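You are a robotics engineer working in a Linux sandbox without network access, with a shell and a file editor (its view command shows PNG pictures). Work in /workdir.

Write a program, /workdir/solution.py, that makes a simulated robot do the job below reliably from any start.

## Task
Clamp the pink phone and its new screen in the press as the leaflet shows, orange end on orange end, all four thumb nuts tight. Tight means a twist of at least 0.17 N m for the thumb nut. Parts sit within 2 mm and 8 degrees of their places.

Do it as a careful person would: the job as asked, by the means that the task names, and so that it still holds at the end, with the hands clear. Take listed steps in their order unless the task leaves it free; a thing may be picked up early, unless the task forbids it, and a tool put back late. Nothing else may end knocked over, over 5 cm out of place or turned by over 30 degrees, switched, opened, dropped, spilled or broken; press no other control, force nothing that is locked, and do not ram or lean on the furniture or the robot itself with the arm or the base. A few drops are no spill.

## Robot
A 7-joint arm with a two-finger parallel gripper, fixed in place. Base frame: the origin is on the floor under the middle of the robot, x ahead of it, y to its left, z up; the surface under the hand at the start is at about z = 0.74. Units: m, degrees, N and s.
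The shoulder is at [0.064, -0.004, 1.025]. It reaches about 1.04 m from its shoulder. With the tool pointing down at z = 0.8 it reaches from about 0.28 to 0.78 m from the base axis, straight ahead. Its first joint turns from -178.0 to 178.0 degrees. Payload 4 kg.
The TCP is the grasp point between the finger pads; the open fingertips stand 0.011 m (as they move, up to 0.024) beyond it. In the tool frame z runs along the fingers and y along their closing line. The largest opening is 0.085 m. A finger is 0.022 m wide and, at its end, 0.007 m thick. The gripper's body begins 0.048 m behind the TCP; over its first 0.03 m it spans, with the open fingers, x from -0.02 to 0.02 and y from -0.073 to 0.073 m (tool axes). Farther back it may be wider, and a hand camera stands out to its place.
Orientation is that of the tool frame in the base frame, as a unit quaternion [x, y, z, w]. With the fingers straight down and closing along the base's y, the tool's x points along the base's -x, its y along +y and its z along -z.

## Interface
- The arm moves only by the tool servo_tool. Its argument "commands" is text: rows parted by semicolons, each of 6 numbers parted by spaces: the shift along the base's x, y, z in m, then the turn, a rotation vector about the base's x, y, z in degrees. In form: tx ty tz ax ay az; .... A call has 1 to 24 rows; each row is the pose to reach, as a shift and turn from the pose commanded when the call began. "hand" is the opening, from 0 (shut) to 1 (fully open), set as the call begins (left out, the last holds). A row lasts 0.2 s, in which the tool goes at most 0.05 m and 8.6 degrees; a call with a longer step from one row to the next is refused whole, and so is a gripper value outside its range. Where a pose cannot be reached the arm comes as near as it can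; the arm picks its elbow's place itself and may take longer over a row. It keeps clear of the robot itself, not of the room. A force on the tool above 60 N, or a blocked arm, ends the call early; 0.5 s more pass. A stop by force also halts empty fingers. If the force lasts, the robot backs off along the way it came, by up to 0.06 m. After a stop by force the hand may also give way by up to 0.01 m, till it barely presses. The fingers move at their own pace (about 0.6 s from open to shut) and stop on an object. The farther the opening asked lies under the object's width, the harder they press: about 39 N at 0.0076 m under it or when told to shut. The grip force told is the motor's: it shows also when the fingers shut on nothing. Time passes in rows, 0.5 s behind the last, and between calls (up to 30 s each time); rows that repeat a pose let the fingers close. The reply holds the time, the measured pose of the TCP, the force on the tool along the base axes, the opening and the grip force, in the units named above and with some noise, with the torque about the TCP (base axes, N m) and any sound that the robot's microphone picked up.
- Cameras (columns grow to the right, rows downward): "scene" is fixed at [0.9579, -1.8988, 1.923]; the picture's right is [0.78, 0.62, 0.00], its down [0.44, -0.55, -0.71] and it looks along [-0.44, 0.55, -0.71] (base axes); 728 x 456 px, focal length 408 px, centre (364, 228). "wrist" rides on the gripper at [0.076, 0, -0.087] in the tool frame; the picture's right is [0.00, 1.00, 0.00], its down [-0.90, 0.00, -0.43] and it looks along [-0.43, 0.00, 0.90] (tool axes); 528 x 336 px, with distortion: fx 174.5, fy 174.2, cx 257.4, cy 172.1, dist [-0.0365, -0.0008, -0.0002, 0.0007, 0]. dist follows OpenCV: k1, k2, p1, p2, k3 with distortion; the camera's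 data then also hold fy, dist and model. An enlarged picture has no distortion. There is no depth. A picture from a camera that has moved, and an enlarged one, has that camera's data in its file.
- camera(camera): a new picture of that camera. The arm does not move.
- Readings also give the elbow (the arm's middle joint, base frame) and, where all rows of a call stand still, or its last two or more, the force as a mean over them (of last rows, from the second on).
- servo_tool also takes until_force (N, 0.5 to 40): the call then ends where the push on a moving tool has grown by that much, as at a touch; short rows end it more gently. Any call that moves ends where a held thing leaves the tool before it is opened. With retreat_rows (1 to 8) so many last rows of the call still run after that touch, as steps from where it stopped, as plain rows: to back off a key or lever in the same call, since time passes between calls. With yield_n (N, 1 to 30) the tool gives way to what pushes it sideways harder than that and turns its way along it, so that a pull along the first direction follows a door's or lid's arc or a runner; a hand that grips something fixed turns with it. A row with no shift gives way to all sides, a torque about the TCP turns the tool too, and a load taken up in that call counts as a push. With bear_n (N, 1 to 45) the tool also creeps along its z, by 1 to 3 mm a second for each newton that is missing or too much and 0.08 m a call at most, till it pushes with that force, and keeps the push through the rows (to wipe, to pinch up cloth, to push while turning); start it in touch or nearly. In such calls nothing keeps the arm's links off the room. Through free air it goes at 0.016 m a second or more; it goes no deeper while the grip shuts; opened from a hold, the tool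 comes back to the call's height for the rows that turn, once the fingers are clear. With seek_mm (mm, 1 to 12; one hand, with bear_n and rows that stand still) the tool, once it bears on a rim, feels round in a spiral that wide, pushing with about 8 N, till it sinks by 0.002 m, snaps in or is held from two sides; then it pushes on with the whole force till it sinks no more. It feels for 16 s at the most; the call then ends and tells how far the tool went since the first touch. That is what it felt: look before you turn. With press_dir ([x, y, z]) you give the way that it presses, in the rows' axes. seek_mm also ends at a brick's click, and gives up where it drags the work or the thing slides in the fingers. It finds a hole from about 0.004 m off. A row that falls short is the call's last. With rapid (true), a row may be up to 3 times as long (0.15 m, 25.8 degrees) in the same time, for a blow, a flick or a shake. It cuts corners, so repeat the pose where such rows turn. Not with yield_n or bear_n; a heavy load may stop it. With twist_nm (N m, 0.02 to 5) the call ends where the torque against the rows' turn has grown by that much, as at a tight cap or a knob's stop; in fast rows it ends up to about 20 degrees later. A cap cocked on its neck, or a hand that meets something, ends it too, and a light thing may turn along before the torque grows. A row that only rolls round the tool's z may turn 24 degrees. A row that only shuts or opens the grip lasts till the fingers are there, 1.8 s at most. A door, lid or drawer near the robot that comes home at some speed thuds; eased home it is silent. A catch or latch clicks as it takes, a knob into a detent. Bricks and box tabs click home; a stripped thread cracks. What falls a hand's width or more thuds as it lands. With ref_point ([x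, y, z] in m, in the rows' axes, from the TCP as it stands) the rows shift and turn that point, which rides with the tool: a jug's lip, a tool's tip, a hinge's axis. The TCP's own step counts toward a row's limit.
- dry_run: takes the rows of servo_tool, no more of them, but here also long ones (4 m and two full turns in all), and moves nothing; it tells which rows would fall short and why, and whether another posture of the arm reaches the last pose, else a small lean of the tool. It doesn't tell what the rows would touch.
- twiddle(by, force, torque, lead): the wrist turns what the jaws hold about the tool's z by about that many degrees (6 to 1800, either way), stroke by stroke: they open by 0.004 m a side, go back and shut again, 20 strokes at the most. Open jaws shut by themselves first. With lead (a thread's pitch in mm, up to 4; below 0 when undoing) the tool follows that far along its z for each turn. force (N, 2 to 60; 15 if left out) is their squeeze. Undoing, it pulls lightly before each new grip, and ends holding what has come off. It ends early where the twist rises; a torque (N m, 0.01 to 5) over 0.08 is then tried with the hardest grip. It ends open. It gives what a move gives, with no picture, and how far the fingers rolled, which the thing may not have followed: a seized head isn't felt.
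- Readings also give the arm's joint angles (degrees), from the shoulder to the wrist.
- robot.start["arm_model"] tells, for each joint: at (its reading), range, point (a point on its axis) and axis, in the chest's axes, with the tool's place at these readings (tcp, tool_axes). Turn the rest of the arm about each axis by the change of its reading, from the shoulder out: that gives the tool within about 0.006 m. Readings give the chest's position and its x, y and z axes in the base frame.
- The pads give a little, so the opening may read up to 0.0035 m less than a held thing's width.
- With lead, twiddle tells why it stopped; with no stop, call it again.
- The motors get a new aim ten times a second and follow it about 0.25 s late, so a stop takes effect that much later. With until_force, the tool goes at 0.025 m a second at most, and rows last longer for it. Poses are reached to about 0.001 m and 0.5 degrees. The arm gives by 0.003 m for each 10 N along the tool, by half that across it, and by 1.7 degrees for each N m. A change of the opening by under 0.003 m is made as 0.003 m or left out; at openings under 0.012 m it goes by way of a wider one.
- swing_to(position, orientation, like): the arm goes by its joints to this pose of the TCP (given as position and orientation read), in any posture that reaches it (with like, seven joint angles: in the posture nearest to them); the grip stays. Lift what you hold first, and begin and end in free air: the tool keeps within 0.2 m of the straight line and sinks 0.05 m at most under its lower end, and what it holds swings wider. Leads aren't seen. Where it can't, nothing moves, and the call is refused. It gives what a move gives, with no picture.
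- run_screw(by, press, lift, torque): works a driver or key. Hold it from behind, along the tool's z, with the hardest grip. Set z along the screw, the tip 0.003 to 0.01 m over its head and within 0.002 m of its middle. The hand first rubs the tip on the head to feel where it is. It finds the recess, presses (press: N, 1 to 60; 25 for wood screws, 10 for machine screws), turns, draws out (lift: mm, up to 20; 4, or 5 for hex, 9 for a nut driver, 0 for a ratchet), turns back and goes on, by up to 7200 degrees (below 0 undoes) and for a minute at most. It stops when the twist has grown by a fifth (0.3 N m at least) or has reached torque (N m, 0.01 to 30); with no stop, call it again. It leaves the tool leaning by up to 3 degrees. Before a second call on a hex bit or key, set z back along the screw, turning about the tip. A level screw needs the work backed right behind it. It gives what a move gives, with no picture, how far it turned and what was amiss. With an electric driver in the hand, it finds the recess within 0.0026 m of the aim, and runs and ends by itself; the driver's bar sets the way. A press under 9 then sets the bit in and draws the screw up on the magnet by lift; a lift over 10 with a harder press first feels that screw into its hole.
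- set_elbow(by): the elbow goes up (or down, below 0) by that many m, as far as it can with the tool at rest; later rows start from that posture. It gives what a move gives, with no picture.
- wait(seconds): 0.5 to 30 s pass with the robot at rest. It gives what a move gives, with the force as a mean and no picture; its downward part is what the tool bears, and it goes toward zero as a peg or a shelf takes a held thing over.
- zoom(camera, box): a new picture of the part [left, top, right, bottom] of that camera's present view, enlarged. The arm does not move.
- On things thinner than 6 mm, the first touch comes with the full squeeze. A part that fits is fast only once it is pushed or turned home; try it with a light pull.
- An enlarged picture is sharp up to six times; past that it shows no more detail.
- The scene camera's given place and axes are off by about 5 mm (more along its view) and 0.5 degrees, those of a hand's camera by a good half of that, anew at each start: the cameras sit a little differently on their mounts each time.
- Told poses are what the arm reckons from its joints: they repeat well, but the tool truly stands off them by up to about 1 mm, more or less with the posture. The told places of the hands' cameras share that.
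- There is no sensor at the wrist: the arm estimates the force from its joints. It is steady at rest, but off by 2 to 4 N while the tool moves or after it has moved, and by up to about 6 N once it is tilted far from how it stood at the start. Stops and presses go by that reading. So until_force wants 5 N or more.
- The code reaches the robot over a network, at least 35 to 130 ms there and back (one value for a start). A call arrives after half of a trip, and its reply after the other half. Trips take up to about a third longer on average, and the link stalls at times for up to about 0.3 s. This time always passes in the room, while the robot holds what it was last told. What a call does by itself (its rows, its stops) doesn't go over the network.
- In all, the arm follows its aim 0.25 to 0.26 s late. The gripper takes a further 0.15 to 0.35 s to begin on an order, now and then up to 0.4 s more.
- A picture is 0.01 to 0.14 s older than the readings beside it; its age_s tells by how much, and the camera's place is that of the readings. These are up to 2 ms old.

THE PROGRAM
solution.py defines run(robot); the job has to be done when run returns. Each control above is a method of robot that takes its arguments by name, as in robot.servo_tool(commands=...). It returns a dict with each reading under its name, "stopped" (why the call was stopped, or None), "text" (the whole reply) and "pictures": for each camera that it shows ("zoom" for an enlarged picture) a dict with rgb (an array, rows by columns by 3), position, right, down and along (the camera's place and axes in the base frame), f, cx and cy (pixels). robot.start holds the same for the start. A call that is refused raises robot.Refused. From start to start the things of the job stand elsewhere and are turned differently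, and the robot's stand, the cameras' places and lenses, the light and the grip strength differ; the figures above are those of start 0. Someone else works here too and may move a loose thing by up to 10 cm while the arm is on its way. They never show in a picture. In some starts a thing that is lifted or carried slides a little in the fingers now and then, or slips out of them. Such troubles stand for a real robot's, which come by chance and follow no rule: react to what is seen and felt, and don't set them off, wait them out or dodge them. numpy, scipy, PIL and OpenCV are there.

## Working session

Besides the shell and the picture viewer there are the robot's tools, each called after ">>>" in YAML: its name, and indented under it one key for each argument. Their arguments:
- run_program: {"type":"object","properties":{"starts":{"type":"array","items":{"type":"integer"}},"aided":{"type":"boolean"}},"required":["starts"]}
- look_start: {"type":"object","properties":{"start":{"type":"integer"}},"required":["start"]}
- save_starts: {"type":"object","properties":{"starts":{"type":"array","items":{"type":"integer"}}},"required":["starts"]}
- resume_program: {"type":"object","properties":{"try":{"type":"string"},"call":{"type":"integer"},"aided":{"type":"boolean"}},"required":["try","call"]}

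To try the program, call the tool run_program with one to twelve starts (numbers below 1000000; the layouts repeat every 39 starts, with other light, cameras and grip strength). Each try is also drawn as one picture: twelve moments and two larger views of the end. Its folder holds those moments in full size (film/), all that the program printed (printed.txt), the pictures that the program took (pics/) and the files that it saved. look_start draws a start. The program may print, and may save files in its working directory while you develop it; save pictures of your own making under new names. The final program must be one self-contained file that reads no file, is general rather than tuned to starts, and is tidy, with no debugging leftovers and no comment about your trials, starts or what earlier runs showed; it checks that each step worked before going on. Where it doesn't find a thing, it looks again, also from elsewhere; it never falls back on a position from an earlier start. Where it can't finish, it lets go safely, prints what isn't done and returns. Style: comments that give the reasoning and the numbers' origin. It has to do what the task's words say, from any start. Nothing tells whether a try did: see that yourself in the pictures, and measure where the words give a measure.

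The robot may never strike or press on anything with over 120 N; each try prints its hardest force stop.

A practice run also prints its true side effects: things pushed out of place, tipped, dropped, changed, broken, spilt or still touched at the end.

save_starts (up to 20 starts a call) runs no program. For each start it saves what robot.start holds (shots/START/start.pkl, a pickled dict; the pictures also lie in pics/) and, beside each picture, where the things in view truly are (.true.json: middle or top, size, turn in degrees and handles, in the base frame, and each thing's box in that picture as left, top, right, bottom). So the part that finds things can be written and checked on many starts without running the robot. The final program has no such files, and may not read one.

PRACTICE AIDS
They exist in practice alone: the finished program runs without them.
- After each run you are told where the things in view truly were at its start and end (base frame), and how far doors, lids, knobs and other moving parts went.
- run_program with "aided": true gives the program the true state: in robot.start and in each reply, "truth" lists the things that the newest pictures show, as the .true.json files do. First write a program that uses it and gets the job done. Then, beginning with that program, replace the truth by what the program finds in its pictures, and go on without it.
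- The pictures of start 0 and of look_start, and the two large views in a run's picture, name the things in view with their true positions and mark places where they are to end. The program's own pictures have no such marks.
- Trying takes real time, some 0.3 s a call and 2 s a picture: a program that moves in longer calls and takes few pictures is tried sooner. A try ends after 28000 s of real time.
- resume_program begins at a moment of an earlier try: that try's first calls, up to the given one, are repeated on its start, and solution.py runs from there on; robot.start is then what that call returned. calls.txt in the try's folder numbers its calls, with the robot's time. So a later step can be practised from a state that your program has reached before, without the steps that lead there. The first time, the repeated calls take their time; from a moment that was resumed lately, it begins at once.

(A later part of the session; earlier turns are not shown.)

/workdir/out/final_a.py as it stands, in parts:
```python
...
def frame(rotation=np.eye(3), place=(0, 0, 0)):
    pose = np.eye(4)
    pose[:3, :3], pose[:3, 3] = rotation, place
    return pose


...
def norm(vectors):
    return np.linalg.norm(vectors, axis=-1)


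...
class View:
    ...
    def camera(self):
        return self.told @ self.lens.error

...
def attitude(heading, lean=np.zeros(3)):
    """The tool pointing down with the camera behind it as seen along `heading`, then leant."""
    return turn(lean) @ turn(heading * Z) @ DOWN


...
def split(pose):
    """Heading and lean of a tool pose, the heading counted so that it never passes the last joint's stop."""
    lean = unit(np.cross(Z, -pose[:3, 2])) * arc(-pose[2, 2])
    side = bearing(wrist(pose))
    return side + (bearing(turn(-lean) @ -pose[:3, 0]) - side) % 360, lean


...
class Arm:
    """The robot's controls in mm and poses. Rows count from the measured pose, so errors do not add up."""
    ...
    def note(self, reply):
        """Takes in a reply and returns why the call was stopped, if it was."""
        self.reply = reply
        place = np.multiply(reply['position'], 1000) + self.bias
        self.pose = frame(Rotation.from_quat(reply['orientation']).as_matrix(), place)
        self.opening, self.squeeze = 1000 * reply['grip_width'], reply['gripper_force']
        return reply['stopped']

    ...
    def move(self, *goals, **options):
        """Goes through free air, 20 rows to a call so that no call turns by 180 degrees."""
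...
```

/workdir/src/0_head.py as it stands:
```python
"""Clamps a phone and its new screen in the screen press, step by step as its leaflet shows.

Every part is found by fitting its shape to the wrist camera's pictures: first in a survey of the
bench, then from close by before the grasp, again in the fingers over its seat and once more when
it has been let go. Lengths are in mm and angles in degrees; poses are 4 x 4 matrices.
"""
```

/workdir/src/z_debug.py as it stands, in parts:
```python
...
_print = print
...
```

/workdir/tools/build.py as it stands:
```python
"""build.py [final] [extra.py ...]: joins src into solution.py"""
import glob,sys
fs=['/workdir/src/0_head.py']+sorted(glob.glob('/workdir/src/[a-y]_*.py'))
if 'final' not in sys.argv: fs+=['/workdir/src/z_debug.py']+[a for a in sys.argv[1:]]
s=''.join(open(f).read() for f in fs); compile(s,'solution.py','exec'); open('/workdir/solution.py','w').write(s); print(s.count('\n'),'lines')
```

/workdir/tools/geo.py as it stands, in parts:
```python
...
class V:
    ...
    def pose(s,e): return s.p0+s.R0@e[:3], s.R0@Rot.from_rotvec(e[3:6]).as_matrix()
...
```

>>> run_program:
  starts: [200,201,202,203,204,205,206,207,208,209,210,211]

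```text
start 200: the program ran to its end; ended at 1351 s after 372 calls; force stops 0; side effects: none; picture: runs/039_start200/film.png
truly, at the start (base frame, m): corner block middle [0.391, 0.361, 0.749], turned -152.0 degrees; corner block middle [0.56, 0.256, 0.754], turned 128.0 degrees; corner block middle [0.613, 0.096, 0.754], turned -125.0 degrees; open pink phone middle [0.272, 0.431, 0.755], turned -39.0 degrees; new glass screen middle [0.331, 0.505, 0.753], turned -39.0 degrees; pressure plate middle [0.39, 0.58, 0.757], turned -39.0 degrees; clamp bar middle [0.691, 0.27, 0.756], turned -45.0 degrees; clamp bar middle [0.73, 0.309, 0.756], turned -45.0 degrees; spring buffer middle [0.48, 0.147, 0.745], turned -110.0 degrees; spring buffer middle [0.61, 0.299, 0.75], turned 76.0 degrees; spring buffer middle [0.619, 0.457, 0.745], turned 59.0 degrees; thumb nut middle [0.438, 0.274, 0.747], turned -115.0 degrees; thumb nut middle [0.788, 0.233, 0.752], turned 110.0 degrees; thumb nut middle [0.546, 0.089, 0.747], turned 120.0 degrees; thumb nut middle [0.616, 0.241, 0.752], turned 23.0 degrees; screen press base middle [0.505, 0.393, 0.772], turned -45.0 degrees
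truly, at the end (base frame, m): corner block middle [0.529, 0.324, 0.764], turned -135.0 degrees; corner block middle [0.437, 0.416, 0.764], turned 135.0 degrees; corner block middle [0.482, 0.461, 0.764], turned 46.0 degrees; corner block middle [0.574, 0.369, 0.764], turned -44.0 degrees; open pink phone middle [0.506, 0.392, 0.762], turned -45.0 degrees; new glass screen middle [0.505, 0.392, 0.767], turned -45.0 degrees; pressure plate middle [0.505, 0.393, 0.774], turned -45.0 degrees; clamp bar middle [0.48, 0.419, 0.783], turned -135.0 degrees; clamp bar middle [0.532, 0.368, 0.783], turned 46.0 degrees; spring buffer middle [0.498, 0.335, 0.792], turned 31.0 degrees; thumb nut middle [0.564, 0.401, 0.804], turned 1.0 degrees; thumb nut middle [0.447, 0.385, 0.804], turned -74.0 degrees; thumb nut middle [0.498, 0.334, 0.804], turned 137.0 degrees; screen press base middle [0.506, 0.393, 0.772], turned -45.0 degrees; clamp parts board middle [0.645, 0.224, 0.746], turned -45.0 degrees; screen parts board middle [0.331, 0.505, 0.746], turned -39.0 degrees
A step has failed: the fingers missed the corner block.
A step has failed: the corner block is not where it was.
A step has failed: the thumb nut has to be taken anew.

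start 201: the program ran to its end; ended at 1214 s after 355 calls; force stops 0; side effects: none; picture: runs/039_start201/film.png
truly, at the start (base frame, m): corner block middle [0.533, 0.466, 0.749], turned -74.0 degrees; corner block middle [0.756, 0.36, 0.749], turned 97.0 degrees; corner block middle [0.33, 0.248, 0.749], turned -112.0 degrees; corner block middle [0.674, 0.204, 0.754], turned -128.0 degrees; open pink phone middle [0.172, 0.451, 0.755], turned -44.0 degrees; new glass screen middle [0.238, 0.52, 0.753], turned -44.0 degrees; pressure plate middle [0.304, 0.588, 0.757], turned -44.0 degrees; clamp bar middle [0.621, 0.27, 0.756], turned -45.0 degrees; clamp bar middle [0.66, 0.309, 0.756], turned -45.0 degrees; spring buffer middle [0.295, 0.381, 0.745], turned 113.0 degrees; spring buffer middle [0.562, 0.333, 0.75], turned 104.0 degrees; thumb nut middle [0.349, 0.31, 0.747], turned 70.0 degrees; thumb nut middle [0.462, 0.538, 0.747], turned 71.0 degrees; thumb nut middle [0.522, 0.051, 0.747], turned 159.0 degrees; thumb nut middle [0.295, 0.282, 0.747], turned 119.0 degrees; screen parts board middle [0.238, 0.52, 0.746], turned -44.0 degrees
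truly, at the end (base frame, m): corner block middle [0.504, 0.369, 0.764], turned -46.0 degrees; corner block middle [0.411, 0.461, 0.764], turned 45.0 degrees; corner block middle [0.366, 0.416, 0.764], turned 134.0 degrees; corner block middle [0.458, 0.324, 0.764], turned -135.0 degrees; pressure plate middle [0.434, 0.392, 0.774], turned -45.0 degrees; clamp bar middle [0.461, 0.368, 0.783], turned 45.0 degrees; clamp bar middle [0.41, 0.418, 0.783], turned 45.0 degrees; spring buffer middle [0.428, 0.334, 0.792], turned 119.0 degrees; thumb nut middle [0.376, 0.385, 0.804], turned -169.0 degrees; thumb nut middle [0.443, 0.451, 0.804], turned -178.0 degrees; thumb nut middle [0.427, 0.334, 0.804], turned -84.0 degrees; thumb nut middle [0.493, 0.4, 0.804], turned -130.0 degrees; screen press base middle [0.435, 0.392, 0.772], turned -45.0 degrees; clamp parts board middle [0.575, 0.224, 0.746], turned -45.0 degrees; press leaflet middle [0.614, 0.572, 0.873], turned -45.0 degrees; screen parts board middle [0.238, 0.52, 0.746], turned -44.0 degrees
A step has failed: the corner block is not where it was.

start 202: the program ran to its end; ended at 1194 s after 345 calls; force stops 0; side effects: none; picture: runs/039_start202/film.png
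truly, at the start (base frame, m): corner block middle [0.38, 0.305, 0.749], turned 41.0 degrees; corner block middle [0.57, 0.167, 0.754], turned 139.0 degrees; corner block middle [0.571, 0.259, 0.754], turned 115.0 degrees; corner block middle [0.296, 0.344, 0.749], turned -15.0 degrees; open pink phone middle [0.169, 0.491, 0.755], turned -38.0 degrees; new glass screen middle [0.227, 0.566, 0.753], turned -38.0 degrees; pressure plate middle [0.286, 0.641, 0.757], turned -38.0 degrees; clamp bar middle [0.585, 0.306, 0.756], turned -45.0 degrees; clamp bar middle [0.624, 0.345, 0.756], turned -45.0 degrees; spring buffer middle [0.388, 0.174, 0.745], turned 56.0 degrees; spring buffer middle [0.449, 0.514, 0.745], turned 178.0 degrees; thumb nut middle [0.527, 0.438, 0.747], turned -148.0 degrees; thumb nut middle [0.47, 0.305, 0.752], turned 77.0 degrees; thumb nut middle [0.283, 0.403, 0.747], turned 89.0 degrees; thumb nut middle [0.454, 0.201, 0.752], turned 158.0 degrees; screen press base middle [0.399, 0.428, 0.772], turned -45.0 degrees
truly, at the end (base frame, m): corner block middle [0.468, 0.405, 0.764], turned -45.0 degrees; corner block middle [0.377, 0.497, 0.764], turned 46.0 degrees; corner block middle [0.423, 0.359, 0.764], turned -136.0 degrees; open pink phone middle [0.4, 0.429, 0.762], turned -45.0 degrees; new glass screen middle [0.4, 0.428, 0.767], turned -45.0 degrees; pressure plate middle [0.4, 0.428, 0.774], turned -45.0 degrees; clamp bar middle [0.425, 0.403, 0.783], turned 45.0 degrees; clamp bar middle [0.375, 0.453, 0.783], turned 45.0 degrees; spring buffer middle [0.392, 0.369, 0.792], turned -138.0 degrees; thumb nut middle [0.458, 0.436, 0.804], turned 175.0 degrees; thumb nut middle [0.341, 0.42, 0.804], turned -160.0 degrees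; thumb nut middle [0.392, 0.369, 0.804], turned -91.0 degrees; screen press base middle [0.4, 0.428, 0.772], turned -45.0 degrees; clamp parts board middle [0.539, 0.26, 0.746], turned -45.0 degrees; press leaflet middle [0.555, 0.628, 0.873], turned -44.0 degrees; screen parts board middle [0.227, 0.566, 0.746], turned -38.0 degrees

start 203: the program ran to its end; ended at 1319 s after 360 calls; force stops 0; side effects: none; picture: runs/039_start203/film.png
truly, at the start (base frame, m): corner block middle [0.606, 0.339, 0.753], turned 46.0 degrees; corner block middle [0.785, 0.485, 0.749], turned -70.0 degrees; corner block middle [0.422, 0.207, 0.749], turned 128.0 degrees; corner block middle [0.479, 0.287, 0.749], turned -103.0 degrees; open pink phone middle [0.253, 0.465, 0.755], turned -49.0 degrees; new glass screen middle [0.325, 0.527, 0.753], turned -49.0 degrees; pressure plate middle [0.397, 0.589, 0.757], turned -49.0 degrees; clamp bar middle [0.692, 0.27, 0.756], turned -45.0 degrees; clamp bar middle [0.73, 0.309, 0.756], turned -45.0 degrees; spring buffer middle [0.357, 0.389, 0.745], turned -126.0 degrees; spring buffer middle [0.7, 0.158, 0.75], turned 113.0 degrees; spring buffer middle [0.501, 0.187, 0.75], turned 107.0 degrees; thumb nut middle [0.659, 0.394, 0.75], turned -127.0 degrees; thumb nut middle [0.594, 0.031, 0.747], turned -9.0 degrees; thumb nut middle [0.54, 0.07, 0.747], turned -10.0 degrees; thumb nut middle [0.747, 0.196, 0.752], turned -77.0 degrees
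truly, at the end (base frame, m): corner block middle [0.482, 0.461, 0.764], turned 46.0 degrees; corner block middle [0.529, 0.324, 0.764], turned -134.0 degrees; corner block middle [0.437, 0.416, 0.764], turned 135.0 degrees; corner block middle [0.574, 0.369, 0.764], turned -47.0 degrees; new glass screen middle [0.506, 0.393, 0.767], turned -45.0 degrees; pressure plate middle [0.505, 0.393, 0.774], turned -45.0 degrees; clamp bar middle [0.531, 0.367, 0.783], turned 45.0 degrees; clamp bar middle [0.48, 0.418, 0.783], turned -135.0 degrees; spring buffer middle [0.498, 0.334, 0.792], turned -6.0 degrees; thumb nut middle [0.513, 0.451, 0.804], turned -3.0 degrees; thumb nut middle [0.564, 0.4, 0.804], turned 105.0 degrees; thumb nut middle [0.447, 0.385, 0.804], turned 98.0 degrees; thumb nut middle [0.498, 0.334, 0.804], turned 30.0 degrees; screen press base middle [0.505, 0.392, 0.772], turned -45.0 degrees; clamp parts board middle [0.646, 0.224, 0.746], turned -45.0 degrees; screen parts board middle [0.325, 0.527, 0.746], turned -49.0 degrees
A step has failed: the corner block could not be gripped where it lay.

start 204: the program ran to its end; ended at 1238 s after 350 calls; force stops 0; side effects: none; picture: runs/039_start204/film.png
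truly, at the start (base frame, m): corner block middle [0.295, 0.337, 0.749], turned 122.0 degrees; corner block middle [0.69, 0.249, 0.752], turned 106.0 degrees; corner block middle [0.398, 0.347, 0.749], turned 77.0 degrees; corner block middle [0.576, 0.247, 0.754], turned 179.0 degrees; open pink phone middle [0.197, 0.53, 0.755], turned -49.0 degrees; new glass screen middle [0.269, 0.592, 0.753], turned -49.0 degrees; pressure plate middle [0.341, 0.655, 0.757], turned -49.0 degrees; clamp bar middle [0.621, 0.341, 0.756], turned -45.0 degrees; clamp bar middle [0.66, 0.38, 0.756], turned -45.0 degrees; spring buffer middle [0.298, 0.438, 0.745], turned 120.0 degrees; thumb nut middle [0.527, 0.289, 0.752], turned 96.0 degrees; thumb nut middle [0.529, 0.086, 0.747], turned 176.0 degrees; thumb nut middle [0.582, 0.46, 0.75], turned 61.0 degrees; thumb nut middle [0.407, 0.286, 0.749], turned -101.0 degrees; screen press base middle [0.435, 0.463, 0.772], turned -45.0 degrees; screen parts board middle [0.269, 0.592, 0.746], turned -49.0 degrees
truly, at the end (base frame, m): corner block middle [0.503, 0.44, 0.764], turned -45.0 degrees; corner block middle [0.411, 0.532, 0.764], turned 45.0 degrees; corner block middle [0.458, 0.395, 0.764], turned -135.0 degrees; open pink phone middle [0.435, 0.464, 0.762], turned -45.0 degrees; new glass screen middle [0.434, 0.464, 0.767], turned -45.0 degrees; pressure plate middle [0.435, 0.463, 0.774], turned -45.0 degrees; clamp bar middle [0.46, 0.439, 0.783], turned -135.0 degrees; clamp bar middle [0.41, 0.489, 0.783], turned 45.0 degrees; spring buffer middle [0.427, 0.405, 0.792], turned -70.0 degrees; thumb nut middle [0.376, 0.455, 0.804], turned -148.0 degrees; thumb nut middle [0.493, 0.471, 0.804], turned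 -74.0 degrees; thumb nut middle [0.427, 0.405, 0.804], turned 7.0 degrees; screen press base middle [0.435, 0.463, 0.772], turned -45.0 degrees; clamp parts board middle [0.575, 0.295, 0.746], turned -45.0 degrees; screen parts board middle [0.27, 0.593, 0.746], turned -49.0 degrees; press leaflet middle [0.609, 0.653, 0.873], turned -44.0 degrees
A step has failed: the thumb nut has to be taken anew.

start 205: the program ran to its end; ended at 1785 s after 432 calls; force stops 0; side effects: none; picture: runs/039_start205/film.png
truly, at the start (base frame, m): corner block middle [0.287, 0.405, 0.749], turned -176.0 degrees; corner block middle [0.305, 0.107, 0.752], turned -38.0 degrees; corner block middle [0.33, 0.194, 0.749], turned 13.0 degrees; corner block middle [0.718, 0.016, 0.749], turned 116.0 degrees; open pink phone middle [0.379, 0.477, 0.755], turned -83.0 degrees; new glass screen middle [0.473, 0.488, 0.753], turned -83.0 degrees; pressure plate middle [0.567, 0.499, 0.757], turned -83.0 degrees; clamp bar middle [0.53, 0.052, 0.756], turned -90.0 degrees; clamp bar middle [0.585, 0.052, 0.756], turned -90.0 degrees; spring buffer middle [0.322, 0.316, 0.745], turned 3.0 degrees; spring buffer middle [0.278, -0.094, 0.745], turned -75.0 degrees; spring buffer middle [0.567, -0.028, 0.75], turned -6.0 degrees; thumb nut middle [0.376, 0.322, 0.747], turned 42.0 degrees; thumb nut middle [0.379, 0.119, 0.752], turned 20.0 degrees; thumb nut middle [0.503, -0.041, 0.752], turned -117.0 degrees; thumb nut middle [0.386, 0.198, 0.747], turned -34.0 degrees
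truly, at the end (base frame, m): corner block middle [0.458, 0.201, 0.764], turned -176.0 degrees; corner block middle [0.515, 0.334, 0.764], turned 3.0 degrees; corner block middle [0.451, 0.331, 0.764], turned 95.0 degrees; corner block middle [0.521, 0.204, 0.764], turned -88.0 degrees; pressure plate middle [0.486, 0.268, 0.774], turned -87.0 degrees; clamp bar middle [0.485, 0.303, 0.783], turned -178.0 degrees; clamp bar middle [0.489, 0.232, 0.783], turned -177.0 degrees; spring buffer middle [0.441, 0.23, 0.792], turned -89.0 degrees; thumb nut middle [0.437, 0.301, 0.804], turned 48.0 degrees; thumb nut middle [0.531, 0.306, 0.804], turned 136.0 degrees; thumb nut middle [0.441, 0.229, 0.804], turned -3.0 degrees; thumb nut middle [0.535, 0.234, 0.804], turned 79.0 degrees; screen press base middle [0.486, 0.268, 0.772], turned -87.0 degrees; clamp parts board middle [0.465, 0.052, 0.746], turned -90.0 degrees; press leaflet middle [0.739, 0.27, 0.873], turned -90.0 degrees; screen parts board middle [0.473, 0.488, 0.746], turned -83.0 degrees
A step has failed: the buffer is not where it was.
A step has failed: the thumb nut has not come tight.
A step has failed: the thumb nut is not where it was.
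A step has failed: stopped in row 4: the held thing left the tool; the commanded pose is now the measured one.
The thumb nut has slipped out.
A step has failed: the thumb nut is not where it was.
A step has failed: the press has been moved.

start 206: the program ran to its end; ended at 1361 s after 390 calls; force stops 0; side effects: none; picture: runs/039_start206/film.png
truly, at the start (base frame, m): corner block middle [0.544, 0.365, 0.749], turned 122.0 degrees; corner block middle [0.553, 0.111, 0.754], turned 96.0 degrees; corner block middle [0.577, 0.322, 0.752], turned -151.0 degrees; corner block middle [0.39, 0.224, 0.749], turned 20.0 degrees; open pink phone middle [0.205, 0.397, 0.755], turned -45.0 degrees; new glass screen middle [0.272, 0.463, 0.753], turned -45.0 degrees; pressure plate middle [0.34, 0.53, 0.757], turned -45.0 degrees; clamp bar middle [0.621, 0.2, 0.756], turned -45.0 degrees; clamp bar middle [0.66, 0.239, 0.756], turned -45.0 degrees; spring buffer middle [0.344, 0.197, 0.745], turned -31.0 degrees; spring buffer middle [0.453, 0.01, 0.745], turned -81.0 degrees; thumb nut middle [0.374, 0.157, 0.747], turned 114.0 degrees; thumb nut middle [0.743, 0.243, 0.747], turned 116.0 degrees; thumb nut middle [0.535, -0.046, 0.747], turned 58.0 degrees; screen parts board middle [0.272, 0.463, 0.746], turned -45.0 degrees; screen press base middle [0.435, 0.322, 0.772], turned -45.0 degrees
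truly, at the end (base frame, m): corner block middle [0.412, 0.391, 0.764], turned 45.0 degrees; corner block middle [0.367, 0.346, 0.764], turned 136.0 degrees; corner block middle [0.503, 0.299, 0.764], turned -48.0 degrees; corner block middle [0.458, 0.253, 0.764], turned -135.0 degrees; pressure plate middle [0.435, 0.322, 0.774], turned -45.0 degrees; clamp bar middle [0.41, 0.348, 0.783], turned -135.0 degrees; clamp bar middle [0.46, 0.297, 0.783], turned 45.0 degrees; spring buffer middle [0.427, 0.264, 0.792], turned -77.0 degrees; thumb nut middle [0.443, 0.38, 0.804], turned -131.0 degrees; thumb nut middle [0.376, 0.314, 0.804], turned -150.0 degrees; thumb nut middle [0.494, 0.329, 0.804], turned 176.0 degrees; thumb nut middle [0.427, 0.263, 0.804], turned 44.0 degrees; screen press base middle [0.435, 0.322, 0.772], turned -45.0 degrees; clamp parts board middle [0.575, 0.154, 0.746], turned -45.0 degrees; press leaflet middle [0.614, 0.501, 0.873], turned -45.0 degrees; screen parts board middle [0.272, 0.463, 0.746], turned -45.0 degrees
A step has failed: the fingers missed the corner block.
A step has failed: the corner block is not where it was.
A step has failed: the thumb nut has to be taken anew.
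A step has failed: the thumb nut has to be taken anew.

start 207: the program ran to its end; ended at 1192 s after 340 calls; force stops 0; side effects: none; picture: runs/039_start207/film.png
truly, at the start (base frame, m): corner block middle [0.355, 0.371, 0.749], turned -91.0 degrees; corner block middle [0.376, 0.295, 0.749], turned -137.0 degrees; corner block middle [0.488, 0.205, 0.754], turned -166.0 degrees; corner block middle [0.532, 0.086, 0.749], turned -144.0 degrees; open pink phone middle [0.258, 0.446, 0.755], turned -42.0 degrees; new glass screen middle [0.322, 0.517, 0.753], turned -42.0 degrees; pressure plate middle [0.386, 0.587, 0.757], turned -42.0 degrees; clamp bar middle [0.691, 0.27, 0.756], turned -45.0 degrees; clamp bar middle [0.73, 0.309, 0.756], turned -45.0 degrees; spring buffer middle [0.451, 0.299, 0.745], turned -8.0 degrees; spring buffer middle [0.565, 0.233, 0.75], turned -26.0 degrees; spring buffer middle [0.589, 0.048, 0.745], turned -92.0 degrees; thumb nut middle [0.397, 0.238, 0.747], turned -139.0 degrees; thumb nut middle [0.588, 0.447, 0.747], turned -179.0 degrees; thumb nut middle [0.605, 0.292, 0.752], turned 34.0 degrees; thumb nut middle [0.735, 0.188, 0.752], turned 10.0 degrees
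truly, at the end (base frame, m): corner block middle [0.574, 0.369, 0.764], turned -45.0 degrees; corner block middle [0.482, 0.461, 0.764], turned 45.0 degrees; corner block middle [0.437, 0.416, 0.764], turned 135.0 degrees; corner block middle [0.529, 0.324, 0.764], turned -134.0 degrees; open pink phone middle [0.505, 0.393, 0.762], turned -45.0 degrees; new glass screen middle [0.506, 0.393, 0.767], turned -45.0 degrees; pressure plate middle [0.506, 0.392, 0.774], turned -45.0 degrees; clamp bar middle [0.481, 0.418, 0.783], turned 45.0 degrees; clamp bar middle [0.532, 0.367, 0.783], turned 45.0 degrees; spring buffer middle [0.498, 0.334, 0.792], turned -164.0 degrees; thumb nut middle [0.564, 0.4, 0.804], turned -25.0 degrees; thumb nut middle [0.447, 0.385, 0.804], turned -61.0 degrees; thumb nut middle [0.498, 0.334, 0.804], turned 130.0 degrees; screen press base middle [0.505, 0.393, 0.772], turned -45.0 degrees; clamp parts board middle [0.646, 0.224, 0.746], turned -45.0 degrees; screen parts board middle [0.322, 0.517, 0.746], turned -42.0 degrees

start 208: the program ran to its end; ended at 1194 s after 342 calls; force stops 0; side effects: none; picture: runs/039_start208/film.png
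truly, at the start (base frame, m): corner block middle [0.429, 0.301, 0.749], turned 44.0 degrees; corner block middle [0.622, 0.271, 0.754], turned -83.0 degrees; corner block middle [0.312, 0.353, 0.749], turned 55.0 degrees; open pink phone middle [0.204, 0.49, 0.755], turned -48.0 degrees; new glass screen middle [0.275, 0.554, 0.753], turned -48.0 degrees; pressure plate middle [0.345, 0.618, 0.757], turned -48.0 degrees; clamp bar middle [0.648, 0.303, 0.756], turned -44.0 degrees; clamp bar middle [0.686, 0.342, 0.756], turned -44.0 degrees; spring buffer middle [0.386, 0.358, 0.745], turned -27.0 degrees; thumb nut middle [0.56, 0.511, 0.747], turned -178.0 degrees; thumb nut middle [0.659, 0.222, 0.752], turned -54.0 degrees; thumb nut middle [0.724, 0.249, 0.752], turned -105.0 degrees; screen parts board middle [0.275, 0.554, 0.746], turned -48.0 degrees; screen press base middle [0.47, 0.428, 0.772], turned -45.0 degrees
truly, at the end (base frame, m): corner block middle [0.539, 0.405, 0.764], turned -46.0 degrees; corner block middle [0.447, 0.497, 0.764], turned 45.0 degrees; corner block middle [0.494, 0.359, 0.764], turned -136.0 degrees; open pink phone middle [0.471, 0.428, 0.762], turned -45.0 degrees; new glass screen middle [0.47, 0.428, 0.767], turned -45.0 degrees; pressure plate middle [0.47, 0.428, 0.774], turned -45.0 degrees; clamp bar middle [0.496, 0.402, 0.783], turned 45.0 degrees; clamp bar middle [0.445, 0.453, 0.783], turned 45.0 degrees; spring buffer middle [0.463, 0.369, 0.792], turned 151.0 degrees; spring buffer middle [0.412, 0.42, 0.792], turned 22.0 degrees; thumb nut middle [0.529, 0.436, 0.804], turned -71.0 degrees; thumb nut middle [0.478, 0.486, 0.804], turned 50.0 degrees; thumb nut middle [0.412, 0.42, 0.804], turned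 177.0 degrees; thumb nut middle [0.463, 0.369, 0.804], turned 14.0 degrees; screen press base middle [0.47, 0.428, 0.772], turned -45.0 degrees; clamp parts board middle [0.602, 0.256, 0.746], turned -44.0 degrees

start 209: the program ran to its end; ended at 1360 s after 430 calls; force stops 0; side effects: none; picture: runs/039_start209/film.png
truly, at the start (base frame, m): corner block middle [0.549, 0.066, 0.754], turned 160.0 degrees; corner block middle [0.286, 0.319, 0.749], turned -110.0 degrees; corner block middle [0.516, 0.026, 0.749], turned -73.0 degrees; corner block middle [0.515, 0.11, 0.754], turned -13.0 degrees; open pink phone middle [0.208, 0.427, 0.755], turned -46.0 degrees; new glass screen middle [0.277, 0.492, 0.753], turned -46.0 degrees; pressure plate middle [0.346, 0.558, 0.757], turned -46.0 degrees; clamp bar middle [0.656, 0.235, 0.756], turned -45.0 degrees; clamp bar middle [0.695, 0.274, 0.756], turned -45.0 degrees; spring buffer middle [0.311, 0.257, 0.745], turned 44.0 degrees; spring buffer middle [0.568, 0.159, 0.75], turned 65.0 degrees; spring buffer middle [0.584, 0.098, 0.75], turned -9.0 degrees; thumb nut middle [0.617, 0.152, 0.752], turned 104.0 degrees; thumb nut middle [0.348, 0.324, 0.747], turned 164.0 degrees; thumb nut middle [0.513, 0.201, 0.752], turned -101.0 degrees; thumb nut middle [0.731, 0.164, 0.752], turned -42.0 degrees
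truly, at the end (base frame, m): corner block middle [0.401, 0.381, 0.764], turned 135.0 degrees; corner block middle [0.493, 0.289, 0.764], turned -134.0 degrees; corner block middle [0.539, 0.334, 0.764], turned -46.0 degrees; corner block middle [0.447, 0.426, 0.764], turned 46.0 degrees; open pink phone middle [0.47, 0.358, 0.762], turned -45.0 degrees; new glass screen middle [0.47, 0.357, 0.767], turned -45.0 degrees; pressure plate middle [0.47, 0.358, 0.774], turned -45.0 degrees; clamp bar middle [0.445, 0.384, 0.783], turned 45.0 degrees; clamp bar middle [0.495, 0.331, 0.783], turned 45.0 degrees; spring buffer middle [0.462, 0.299, 0.792], turned 47.0 degrees; spring buffer middle [0.411, 0.349, 0.792], turned 63.0 degrees; spring buffer middle [0.477, 0.415, 0.792], turned -8.0 degrees; thumb nut middle [0.529, 0.365, 0.804], turned -135.0 degrees; thumb nut middle [0.478, 0.416, 0.804], turned -85.0 degrees; thumb nut middle [0.411, 0.349, 0.804], turned 15.0 degrees; thumb nut middle [0.462, 0.299, 0.804], turned 70.0 degrees
A step has failed: stopped in row 8: the held thing left the tool; the commanded pose is now the measured one.
The clamp bar has slipped out.
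A step has failed: the clamp bar could not be gripped where it lay.
A step has failed: stopped in row 4: the held thing left the tool; the commanded pose is now the measured one.
The clamp bar has slipped out.
A step has failed: the fingers missed the buffer.
A step has failed: the buffer is not where it was.
A step has failed: the buffer is not on its seat.
A step has failed: the buffer has to be taken anew.

start 210: the program ran to its end; ended at 1395 s after 390 calls; force stops 0; side effects: none; picture: runs/039_start210/film.png
truly, at the start (base frame, m): corner block middle [0.449, 0.101, 0.749], turned 44.0 degrees; corner block middle [0.523, 0.026, 0.749], turned -47.0 degrees; corner block middle [0.51, 0.096, 0.754], turned 83.0 degrees; open pink phone middle [0.202, 0.45, 0.755], turned -39.0 degrees; new glass screen middle [0.261, 0.524, 0.753], turned -39.0 degrees; pressure plate middle [0.321, 0.599, 0.757], turned -39.0 degrees; clamp bar middle [0.621, 0.27, 0.756], turned -45.0 degrees; clamp bar middle [0.66, 0.309, 0.756], turned -45.0 degrees; spring buffer middle [0.297, 0.277, 0.745], turned -45.0 degrees; thumb nut middle [0.39, 0.294, 0.747], turned -144.0 degrees; thumb nut middle [0.584, 0.368, 0.752], turned -91.0 degrees; thumb nut middle [0.4, 0.17, 0.747], turned -130.0 degrees; screen parts board middle [0.261, 0.524, 0.746], turned -39.0 degrees; screen press base middle [0.435, 0.393, 0.772], turned -45.0 degrees; board cleaner bottle middle [-0.186, 0.469, 1.034], turned 45.0 degrees
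truly, at the end (base frame, m): corner block middle [0.411, 0.461, 0.764], turned 47.0 degrees; corner block middle [0.503, 0.369, 0.764], turned -45.0 degrees; corner block middle [0.458, 0.324, 0.764], turned -137.0 degrees; pressure plate middle [0.435, 0.392, 0.774], turned -45.0 degrees; clamp bar middle [0.409, 0.418, 0.783], turned 45.0 degrees; clamp bar middle [0.46, 0.368, 0.783], turned 45.0 degrees; spring buffer middle [0.427, 0.335, 0.792], turned -41.0 degrees; thumb nut middle [0.376, 0.385, 0.804], turned -5.0 degrees; thumb nut middle [0.442, 0.451, 0.804], turned -176.0 degrees; thumb nut middle [0.493, 0.401, 0.804], turned 30.0 degrees; thumb nut middle [0.427, 0.334, 0.804], turned -37.0 degrees; screen press base middle [0.435, 0.393, 0.772], turned -45.0 degrees; clamp parts board middle [0.575, 0.224, 0.746], turned -45.0 degrees; screen parts board middle [0.261, 0.524, 0.746], turned -39.0 degrees; press leaflet middle [0.579, 0.6, 0.873], turned -45.0 degrees
A step has failed: the fingers missed the buffer.
A step has failed: the fingers missed the buffer.
A step has failed: the fingers missed the buffer.
A step has failed: the buffer could not be gripped where it lay.
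A step has failed: the thumb nut has to be taken anew.

start 211: the program ran to its end; ended at 1295 s after 356 calls; force stops 0; side effects: none; picture: runs/039_start211/film.png
truly, at the start (base frame, m): corner block middle [0.59, 0.231, 0.754], turned -86.0 degrees; corner block middle [0.614, 0.317, 0.754], turned -91.0 degrees; corner block middle [0.318, 0.292, 0.749], turned 41.0 degrees; corner block middle [0.736, 0.171, 0.754], turned 36.0 degrees; open pink phone middle [0.235, 0.425, 0.755], turned -42.0 degrees; new glass screen middle [0.298, 0.496, 0.753], turned -42.0 degrees; pressure plate middle [0.361, 0.567, 0.757], turned -42.0 degrees; clamp bar middle [0.656, 0.235, 0.756], turned -45.0 degrees; clamp bar middle [0.695, 0.274, 0.756], turned -45.0 degrees; spring buffer middle [0.548, -0.012, 0.745], turned 154.0 degrees; spring buffer middle [0.369, 0.239, 0.745], turned 125.0 degrees; spring buffer middle [0.554, 0.256, 0.75], turned -168.0 degrees; thumb nut middle [0.624, 0.163, 0.752], turned -156.0 degrees; thumb nut middle [0.815, 0.313, 0.747], turned -141.0 degrees; thumb nut middle [0.501, 0.045, 0.747], turned -83.0 degrees; thumb nut middle [0.508, 0.476, 0.747], turned 10.0 degrees
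truly, at the end (base frame, m): corner block middle [0.494, 0.289, 0.764], turned -135.0 degrees; corner block middle [0.447, 0.426, 0.764], turned 46.0 degrees; corner block middle [0.539, 0.334, 0.764], turned -48.0 degrees; pressure plate middle [0.47, 0.358, 0.774], turned -45.0 degrees; clamp bar middle [0.445, 0.382, 0.783], turned 45.0 degrees; clamp bar middle [0.496, 0.332, 0.783], turned 45.0 degrees; spring buffer middle [0.462, 0.298, 0.792], turned 123.0 degrees; thumb nut middle [0.411, 0.349, 0.804], turned -40.0 degrees; thumb nut middle [0.462, 0.298, 0.804], turned -56.0 degrees; thumb nut middle [0.529, 0.365, 0.804], turned 27.0 degrees; thumb nut middle [0.478, 0.416, 0.804], turned 136.0 degrees; screen press base middle [0.47, 0.357, 0.772], turned -45.0 degrees; clamp parts board middle [0.61, 0.189, 0.746], turned -45.0 degrees; screen parts board middle [0.298, 0.496, 0.746], turned -42.0 degrees; press leaflet middle [0.658, 0.536, 0.873], turned -45.0 degrees; small battery middle [0.672, -0.014, 0.756], turned -45.0 degrees
A step has failed: the thumb nut has to be taken anew.
```

```bash
cd /workdir && ls runs/039_start205 runs/039_start205/film; ls runs/039_start205/pics | tail -4; grep -n twiddle runs/039_start205/calls.txt | cut -c1-220; cat runs/039_start205/printed.txt | tail -12
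```

```text
runs/039_start205:
calls.txt
film
film.png
pics
printed.txt
solution.py

runs/039_start205/film:
00_0s.png
01_39s.png
02_84s.png
03_126s.png
04_180s.png
05_252s.png
06_351s.png
07_588s.png
08_1020s.png
09_1246s.png
10_1559s.png
11_1785s.png
476_zoom.json
476_zoom.png
487_zoom.json
487_zoom.png
279:279 516.1 s twiddle
281:281 587.8 s twiddle
283:283 669.4 s twiddle
299:299 750.3 s twiddle
301:301 811.4 s twiddle
303:303 886.0 s twiddle
345:345 1019.9 s twiddle
346:346 1089.6 s twiddle
347:347 1156.9 s twiddle
362:362 1245.8 s twiddle
364:364 1316.5 s twiddle
366:366 1361.4 s twiddle
382:382 1446.1 s twiddle
384:384 1517.3 s twiddle
386:386 1559.4 s twiddle
425:425 1668.7 s twiddle
427:427 1729.5 s twiddle
429:429 1782.2 s twiddle
A step has failed: the buffer is not where it was.
A step has failed: the thumb nut has not come tight.
A step has failed: the thumb nut is not where it was.
A step has failed: stopped in row 4: the held thing left the tool; the commanded pose is now the measured one.
The thumb nut has slipped out.
A step has failed: the thumb nut is not where it was.
A step has failed: the press has been moved.
```

```bash
cd /workdir && ls runs/039_start205/pics | tr '\n' ' '; echo; cat > tools/ends.py <<'E'
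"""ends.py RUN: the end view of each try's film (cropped), and its last own picture"""
import sys,glob
from PIL import Image,ImageDraw
ds=sorted(glob.glob(f'/workdir/runs/{sys.argv[1]}_start*'))
W,H=400,255; S=Image.new('RGB',(W*4,H*((len(ds)+3)//4)))
for i,d in enumerate(ds):
    f=sorted(glob.glob(d+'/pics/*.png'),key=lambda p:int(p.split('/')[-1].split('_')[0]))[-1]
    im=Image.open(f).convert('RGB').resize((W,H)); ImageDraw.Draw(im).text((4,4),d.split('start')[-1],fill='yellow'); S.paste(im,(i%4*W,i//4*H))
S.save('/workdir/out/ends.png')
E
python3 tools/ends.py 039; sed -n '296,350p' runs/039_start205/calls.txt | awk '{printf "%s:%s:%s ",$1,$2,substr($4,1,5)}'
```

```text
000_scene.json 000_scene.png 000_wrist.json 000_wrist.png 004_zoom.json 004_zoom.png 006_zoom.json 006_zoom.png 009_zoom.json 009_zoom.png 011_zoom.json 011_zoom.png 014_zoom.json 014_zoom.png 016_zoom.json 016_zoom.png 020_zoom.json 020_zoom.png 031_zoom.json 031_zoom.png 034_zoom.json 034_zoom.png 038_zoom.json 038_zoom.png 041_zoom.json 041_zoom.png 045_zoom.json 045_zoom.png 048_zoom.json 048_zoom.png 052_zoom.json 052_zoom.png 056_zoom.json 056_zoom.png 059_zoom.json 059_zoom.png 065_zoom.json 065_zoom.png 066_zoom.json 066_zoom.png 073_zoom.json 073_zoom.png 076_zoom.json 076_zoom.png 079_zoom.json 079_zoom.png 085_zoom.json 085_zoom.png 086_zoom.json 086_zoom.png 092_zoom.json 092_zoom.png 096_zoom.json 096_zoom.png 100_zoom.json 100_zoom.png 108_zoom.json 108_zoom.png 109_zoom.json 109_zoom.png 116_zoom.json 116_zoom.png 119_zoom.json 119_zoom.png 121_zoom.json 121_zoom.png 127_zoom.json 127_zoom.png 128_zoom.json 128_zoom.png 134_zoom.json 134_zoom.png 137_zoom.json 137_zoom.png 139_zoom.json 139_zoom.png 145_zoom.json 145_zoom.png 146_zoom.json 146_zoom.png 152_zoom.json 152_zoom.png 155_zoom.json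 155_zoom.png 157_zoom.json 157_zoom.png 163_zoom.json 163_zoom.png 164_zoom.json 164_zoom.png 172_zoom.json 172_zoom.png 175_zoom.json 175_zoom.png 177_zoom.json 177_zoom.png 183_zoom.json 183_zoom.png 184_zoom.json 184_zoom.png 189_zoom.json 189_zoom.png 192_zoom.json 192_zoom.png 194_zoom.json 194_zoom.png 200_zoom.json 200_zoom.png 201_zoom.json 201_zoom.png 207_zoom.json 207_zoom.png 210_zoom.json 210_zoom.png 212_zoom.json 212_zoom.png 218_zoom.json 218_zoom.png 219_zoom.json 219_zoom.png 224_zoom.json 224_zoom.png 228_zoom.json 228_zoom.png 230_zoom.json 230_zoom.png 235_zoom.json 235_zoom.png 236_zoom.json 236_zoom.png 242_zoom.json 242_zoom.png 245_zoom.json 245_zoom.png 247_zoom.json 247_zoom.png 252_zoom.json 252_zoom.png 253_zoom.json 253_zoom.png 259_zoom.json 259_zoom.png 262_zoom.json 262_zoom.png 264_zoom.json 264_zoom.png 270_zoom.json 270_zoom.png 271_zoom.json 271_zoom.png 277_zoom.json 277_zoom.png 282_zoom.json 282_zoom.png 284_zoom.json 284_zoom.png 287_zoom.json 287_zoom.png 290_zoom.json 290_zoom.png 293_zoom.json 293_zoom.png 298_zoom.json 298_zoom.png 299_zoom.json 299_zoom.png 304_zoom.json 304_zoom.png 307_zoom.json 307_zoom.png 310_zoom.json 310_zoom.png 315_zoom.json 315_zoom.png 316_zoom.json 316_zoom.png 328_zoom.json 328_zoom.png 331_zoom.json 331_zoom.png 333_zoom.json 333_zoom.png 338_zoom.json 338_zoom.png 339_zoom.json 339_zoom.png 353_zoom.json 353_zoom.png 356_zoom.json 356_zoom.png 359_zoom.json 359_zoom.png 362_zoom.json 362_zoom.png 364_zoom.json 364_zoom.png 372_zoom.json 372_zoom.png 375_zoom.json 375_zoom.png 378_zoom.json 378_zoom.png 382_zoom.json 382_zoom.png 384_zoom.json 384_zoom.png 386_zoom.json 386_zoom.png 388_zoom.json 388_zoom.png 401_zoom.json 401_zoom.png 402_zoom.json 402_zoom.png 404_zoom.json 404_zoom.png 406_zoom.json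 406_zoom.png 408_zoom.json 408_zoom.png 409_zoom.json 409_zoom.png 420_zoom.json 420_zoom.png 423_zoom.json 423_zoom.png 425_zoom.json 425_zoom.png 430_zoom.json 430_zoom.png 431_zoom.json 431_zoom.png 442_zoom.json 442_zoom.png 445_zoom.json 445_zoom.png 448_zoom.json 448_zoom.png 451_zoom.json 451_zoom.png 454_zoom.json 454_zoom.png 457_zoom.json 457_zoom.png 460_zoom.json 460_zoom.png 463_zoom.json 463_zoom.png 466_zoom.json 466_zoom.png 468_zoom.json 468_zoom.png 470_zoom.json 470_zoom.png 475_zoom.json 475_zoom.png 476_zoom.json 476_zoom.png 487_zoom.json 487_zoom.png 
296:684.9:zoom 297:685.9:servo 298:688.6:servo 299:750.3:twidd 300:751.2:servo 301:811.4:twidd 302:812.4:servo 303:886.0:twidd 304:887.1:servo 305:888.7:servo 306:890.3:set_e 307:890.4:zoom 308:892.2:servo 309:894.9:servo 310:895.0:zoom 311:898.2:servo 312:899.5:servo 313:899.6:zoom 314:902.8:servo 315:904.4:set_e 316:904.5:zoom 317:908.0:servo 318:908.0:zoom 319:911.0:servo 320:915.1:servo 321:916.4:servo 322:918.0:servo 323:918.8:servo 324:919.9:servo 325:922.9:servo 326:922.9:zoom 327:925.6:servo 328:927.4:servo 329:927.5:zoom 330:929.1:servo 331:930.7:servo 332:930.7:zoom 333:933.2:servo 334:934.9:servo 335:935.0:zoom 336:938.0:servo 337:938.0:zoom 338:942.1:servo 339:942.2:zoom 340:945.3:servo 341:945.4:zoom 342:947.6:servo 343:951.7:servo 344:953.1:servo 345:1019.9:twidd 346:1089.6:twidd 347:1156.9:twidd 348:1159.3:servo 349:1163.9:servo 350:1168.0:servo 
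```

View /workdir/out/ends.png

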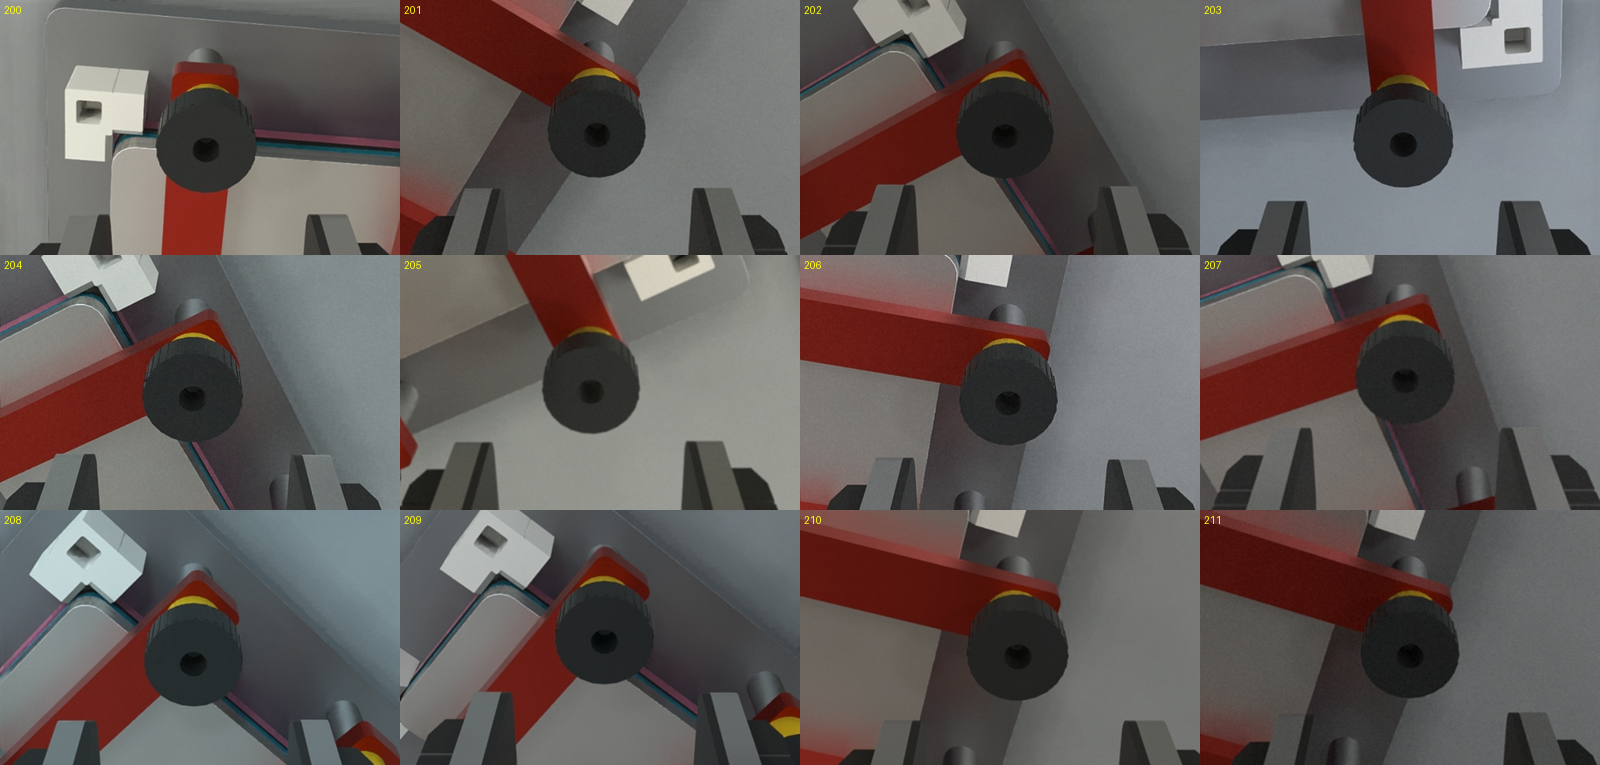

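```bash
cd /workdir && python3 - <<'E'
from PIL import Image,ImageDraw
import glob,re
S=Image.new('RGB',(1600,765))
for i,s in enumerate((200,202,204,207)):
    d=f'runs/039_start{s}'
    im=Image.open(d+'/film.png').convert('RGB').crop((645,600,1275,1000)).resize((400,255)); ImageDraw.Draw(im).text((4,4),str(s),fill='yellow'); S.paste(im,(i*400,0))
    # the look after the third nut
    calls=[l.split()[3] for l in open(d+'/calls.txt') if l[0].isdigit()]
    ps=sorted(glob.glob(d+'/pics/*_zoom.png'),key=lambda p:int(p.split('/')[-1].split('_')[0]))
    k=-1; after=[]; tw=False
    for c in calls:
        if c=='twiddle': tw=True
        if c=='zoom':
            k+=1
            if tw: after.append(k); tw=False
    im=Image.open(ps[after[-2]]).convert('RGB').resize((400,255)); ImageDraw.Draw(im).text((4,4),f'{s} third nut',fill='yellow'); S.paste(im,(i*400,255))
for i,k in enumerate((339,353,359,375)):
    im=Image.open(f'runs/039_start205/pics/{k}_zoom.png').convert('RGB').resize((400,255)); ImageDraw.Draw(im).text((4,4),f'205 pic {k}',fill='yellow'); S.paste(im,(i*400,510))
S.save('out/a.png')
E
```

```text
(no output)
```

View /workdir/out/a.png

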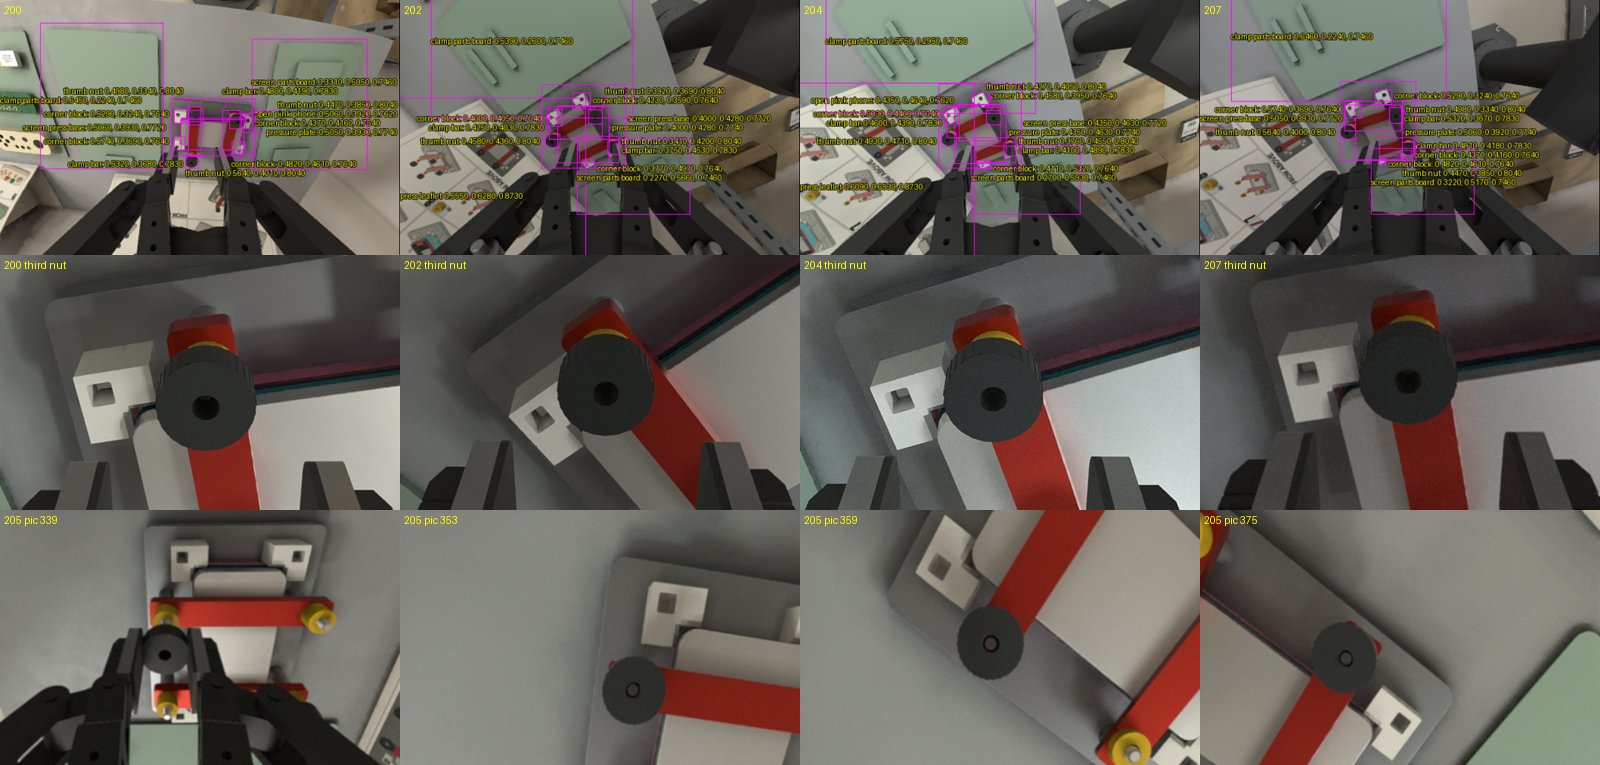

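```bash
cd /workdir && cat > out/_t.py <<'E'
def _run(robot):
    arm = Arm(robot); p0 = arm.pose.copy()
    def show(tag):
        o = arm.reply
        t = robot.camera(camera='wrist').get('truth') or []
        _print(tag, arm.pose[:3, 3], np.round(o['joint angles']).astype(int), 'F', o['contact_force'], 'T', o['ft_torque'], arm.opening, o.get('fingers rolled'), o.get('strokes'), o['stopped'],
               [(x['name'][:7], x['centre'], x.get('turn'), x.get('tilt')) for x in t if x['name'] == 'screen press base' or x['name'] == 'thumb nut' and norm(np.array(x['centre'][:2]) * 1000 - p0[:2, 3]) < 30])
    show('start')
    for k in range(3):
        arm.note(robot.twiddle(by=900, lead=1, torque=.34)); show('tw')
        if arm.reply['stopped']: break
        arm.move(frame(attitude(split(arm.pose)[0]), p0[:3, 3] - 1.3 * Z)); show('re')
E
python3 tools/build.py out/_t.py
```

```text
1903 lines
```

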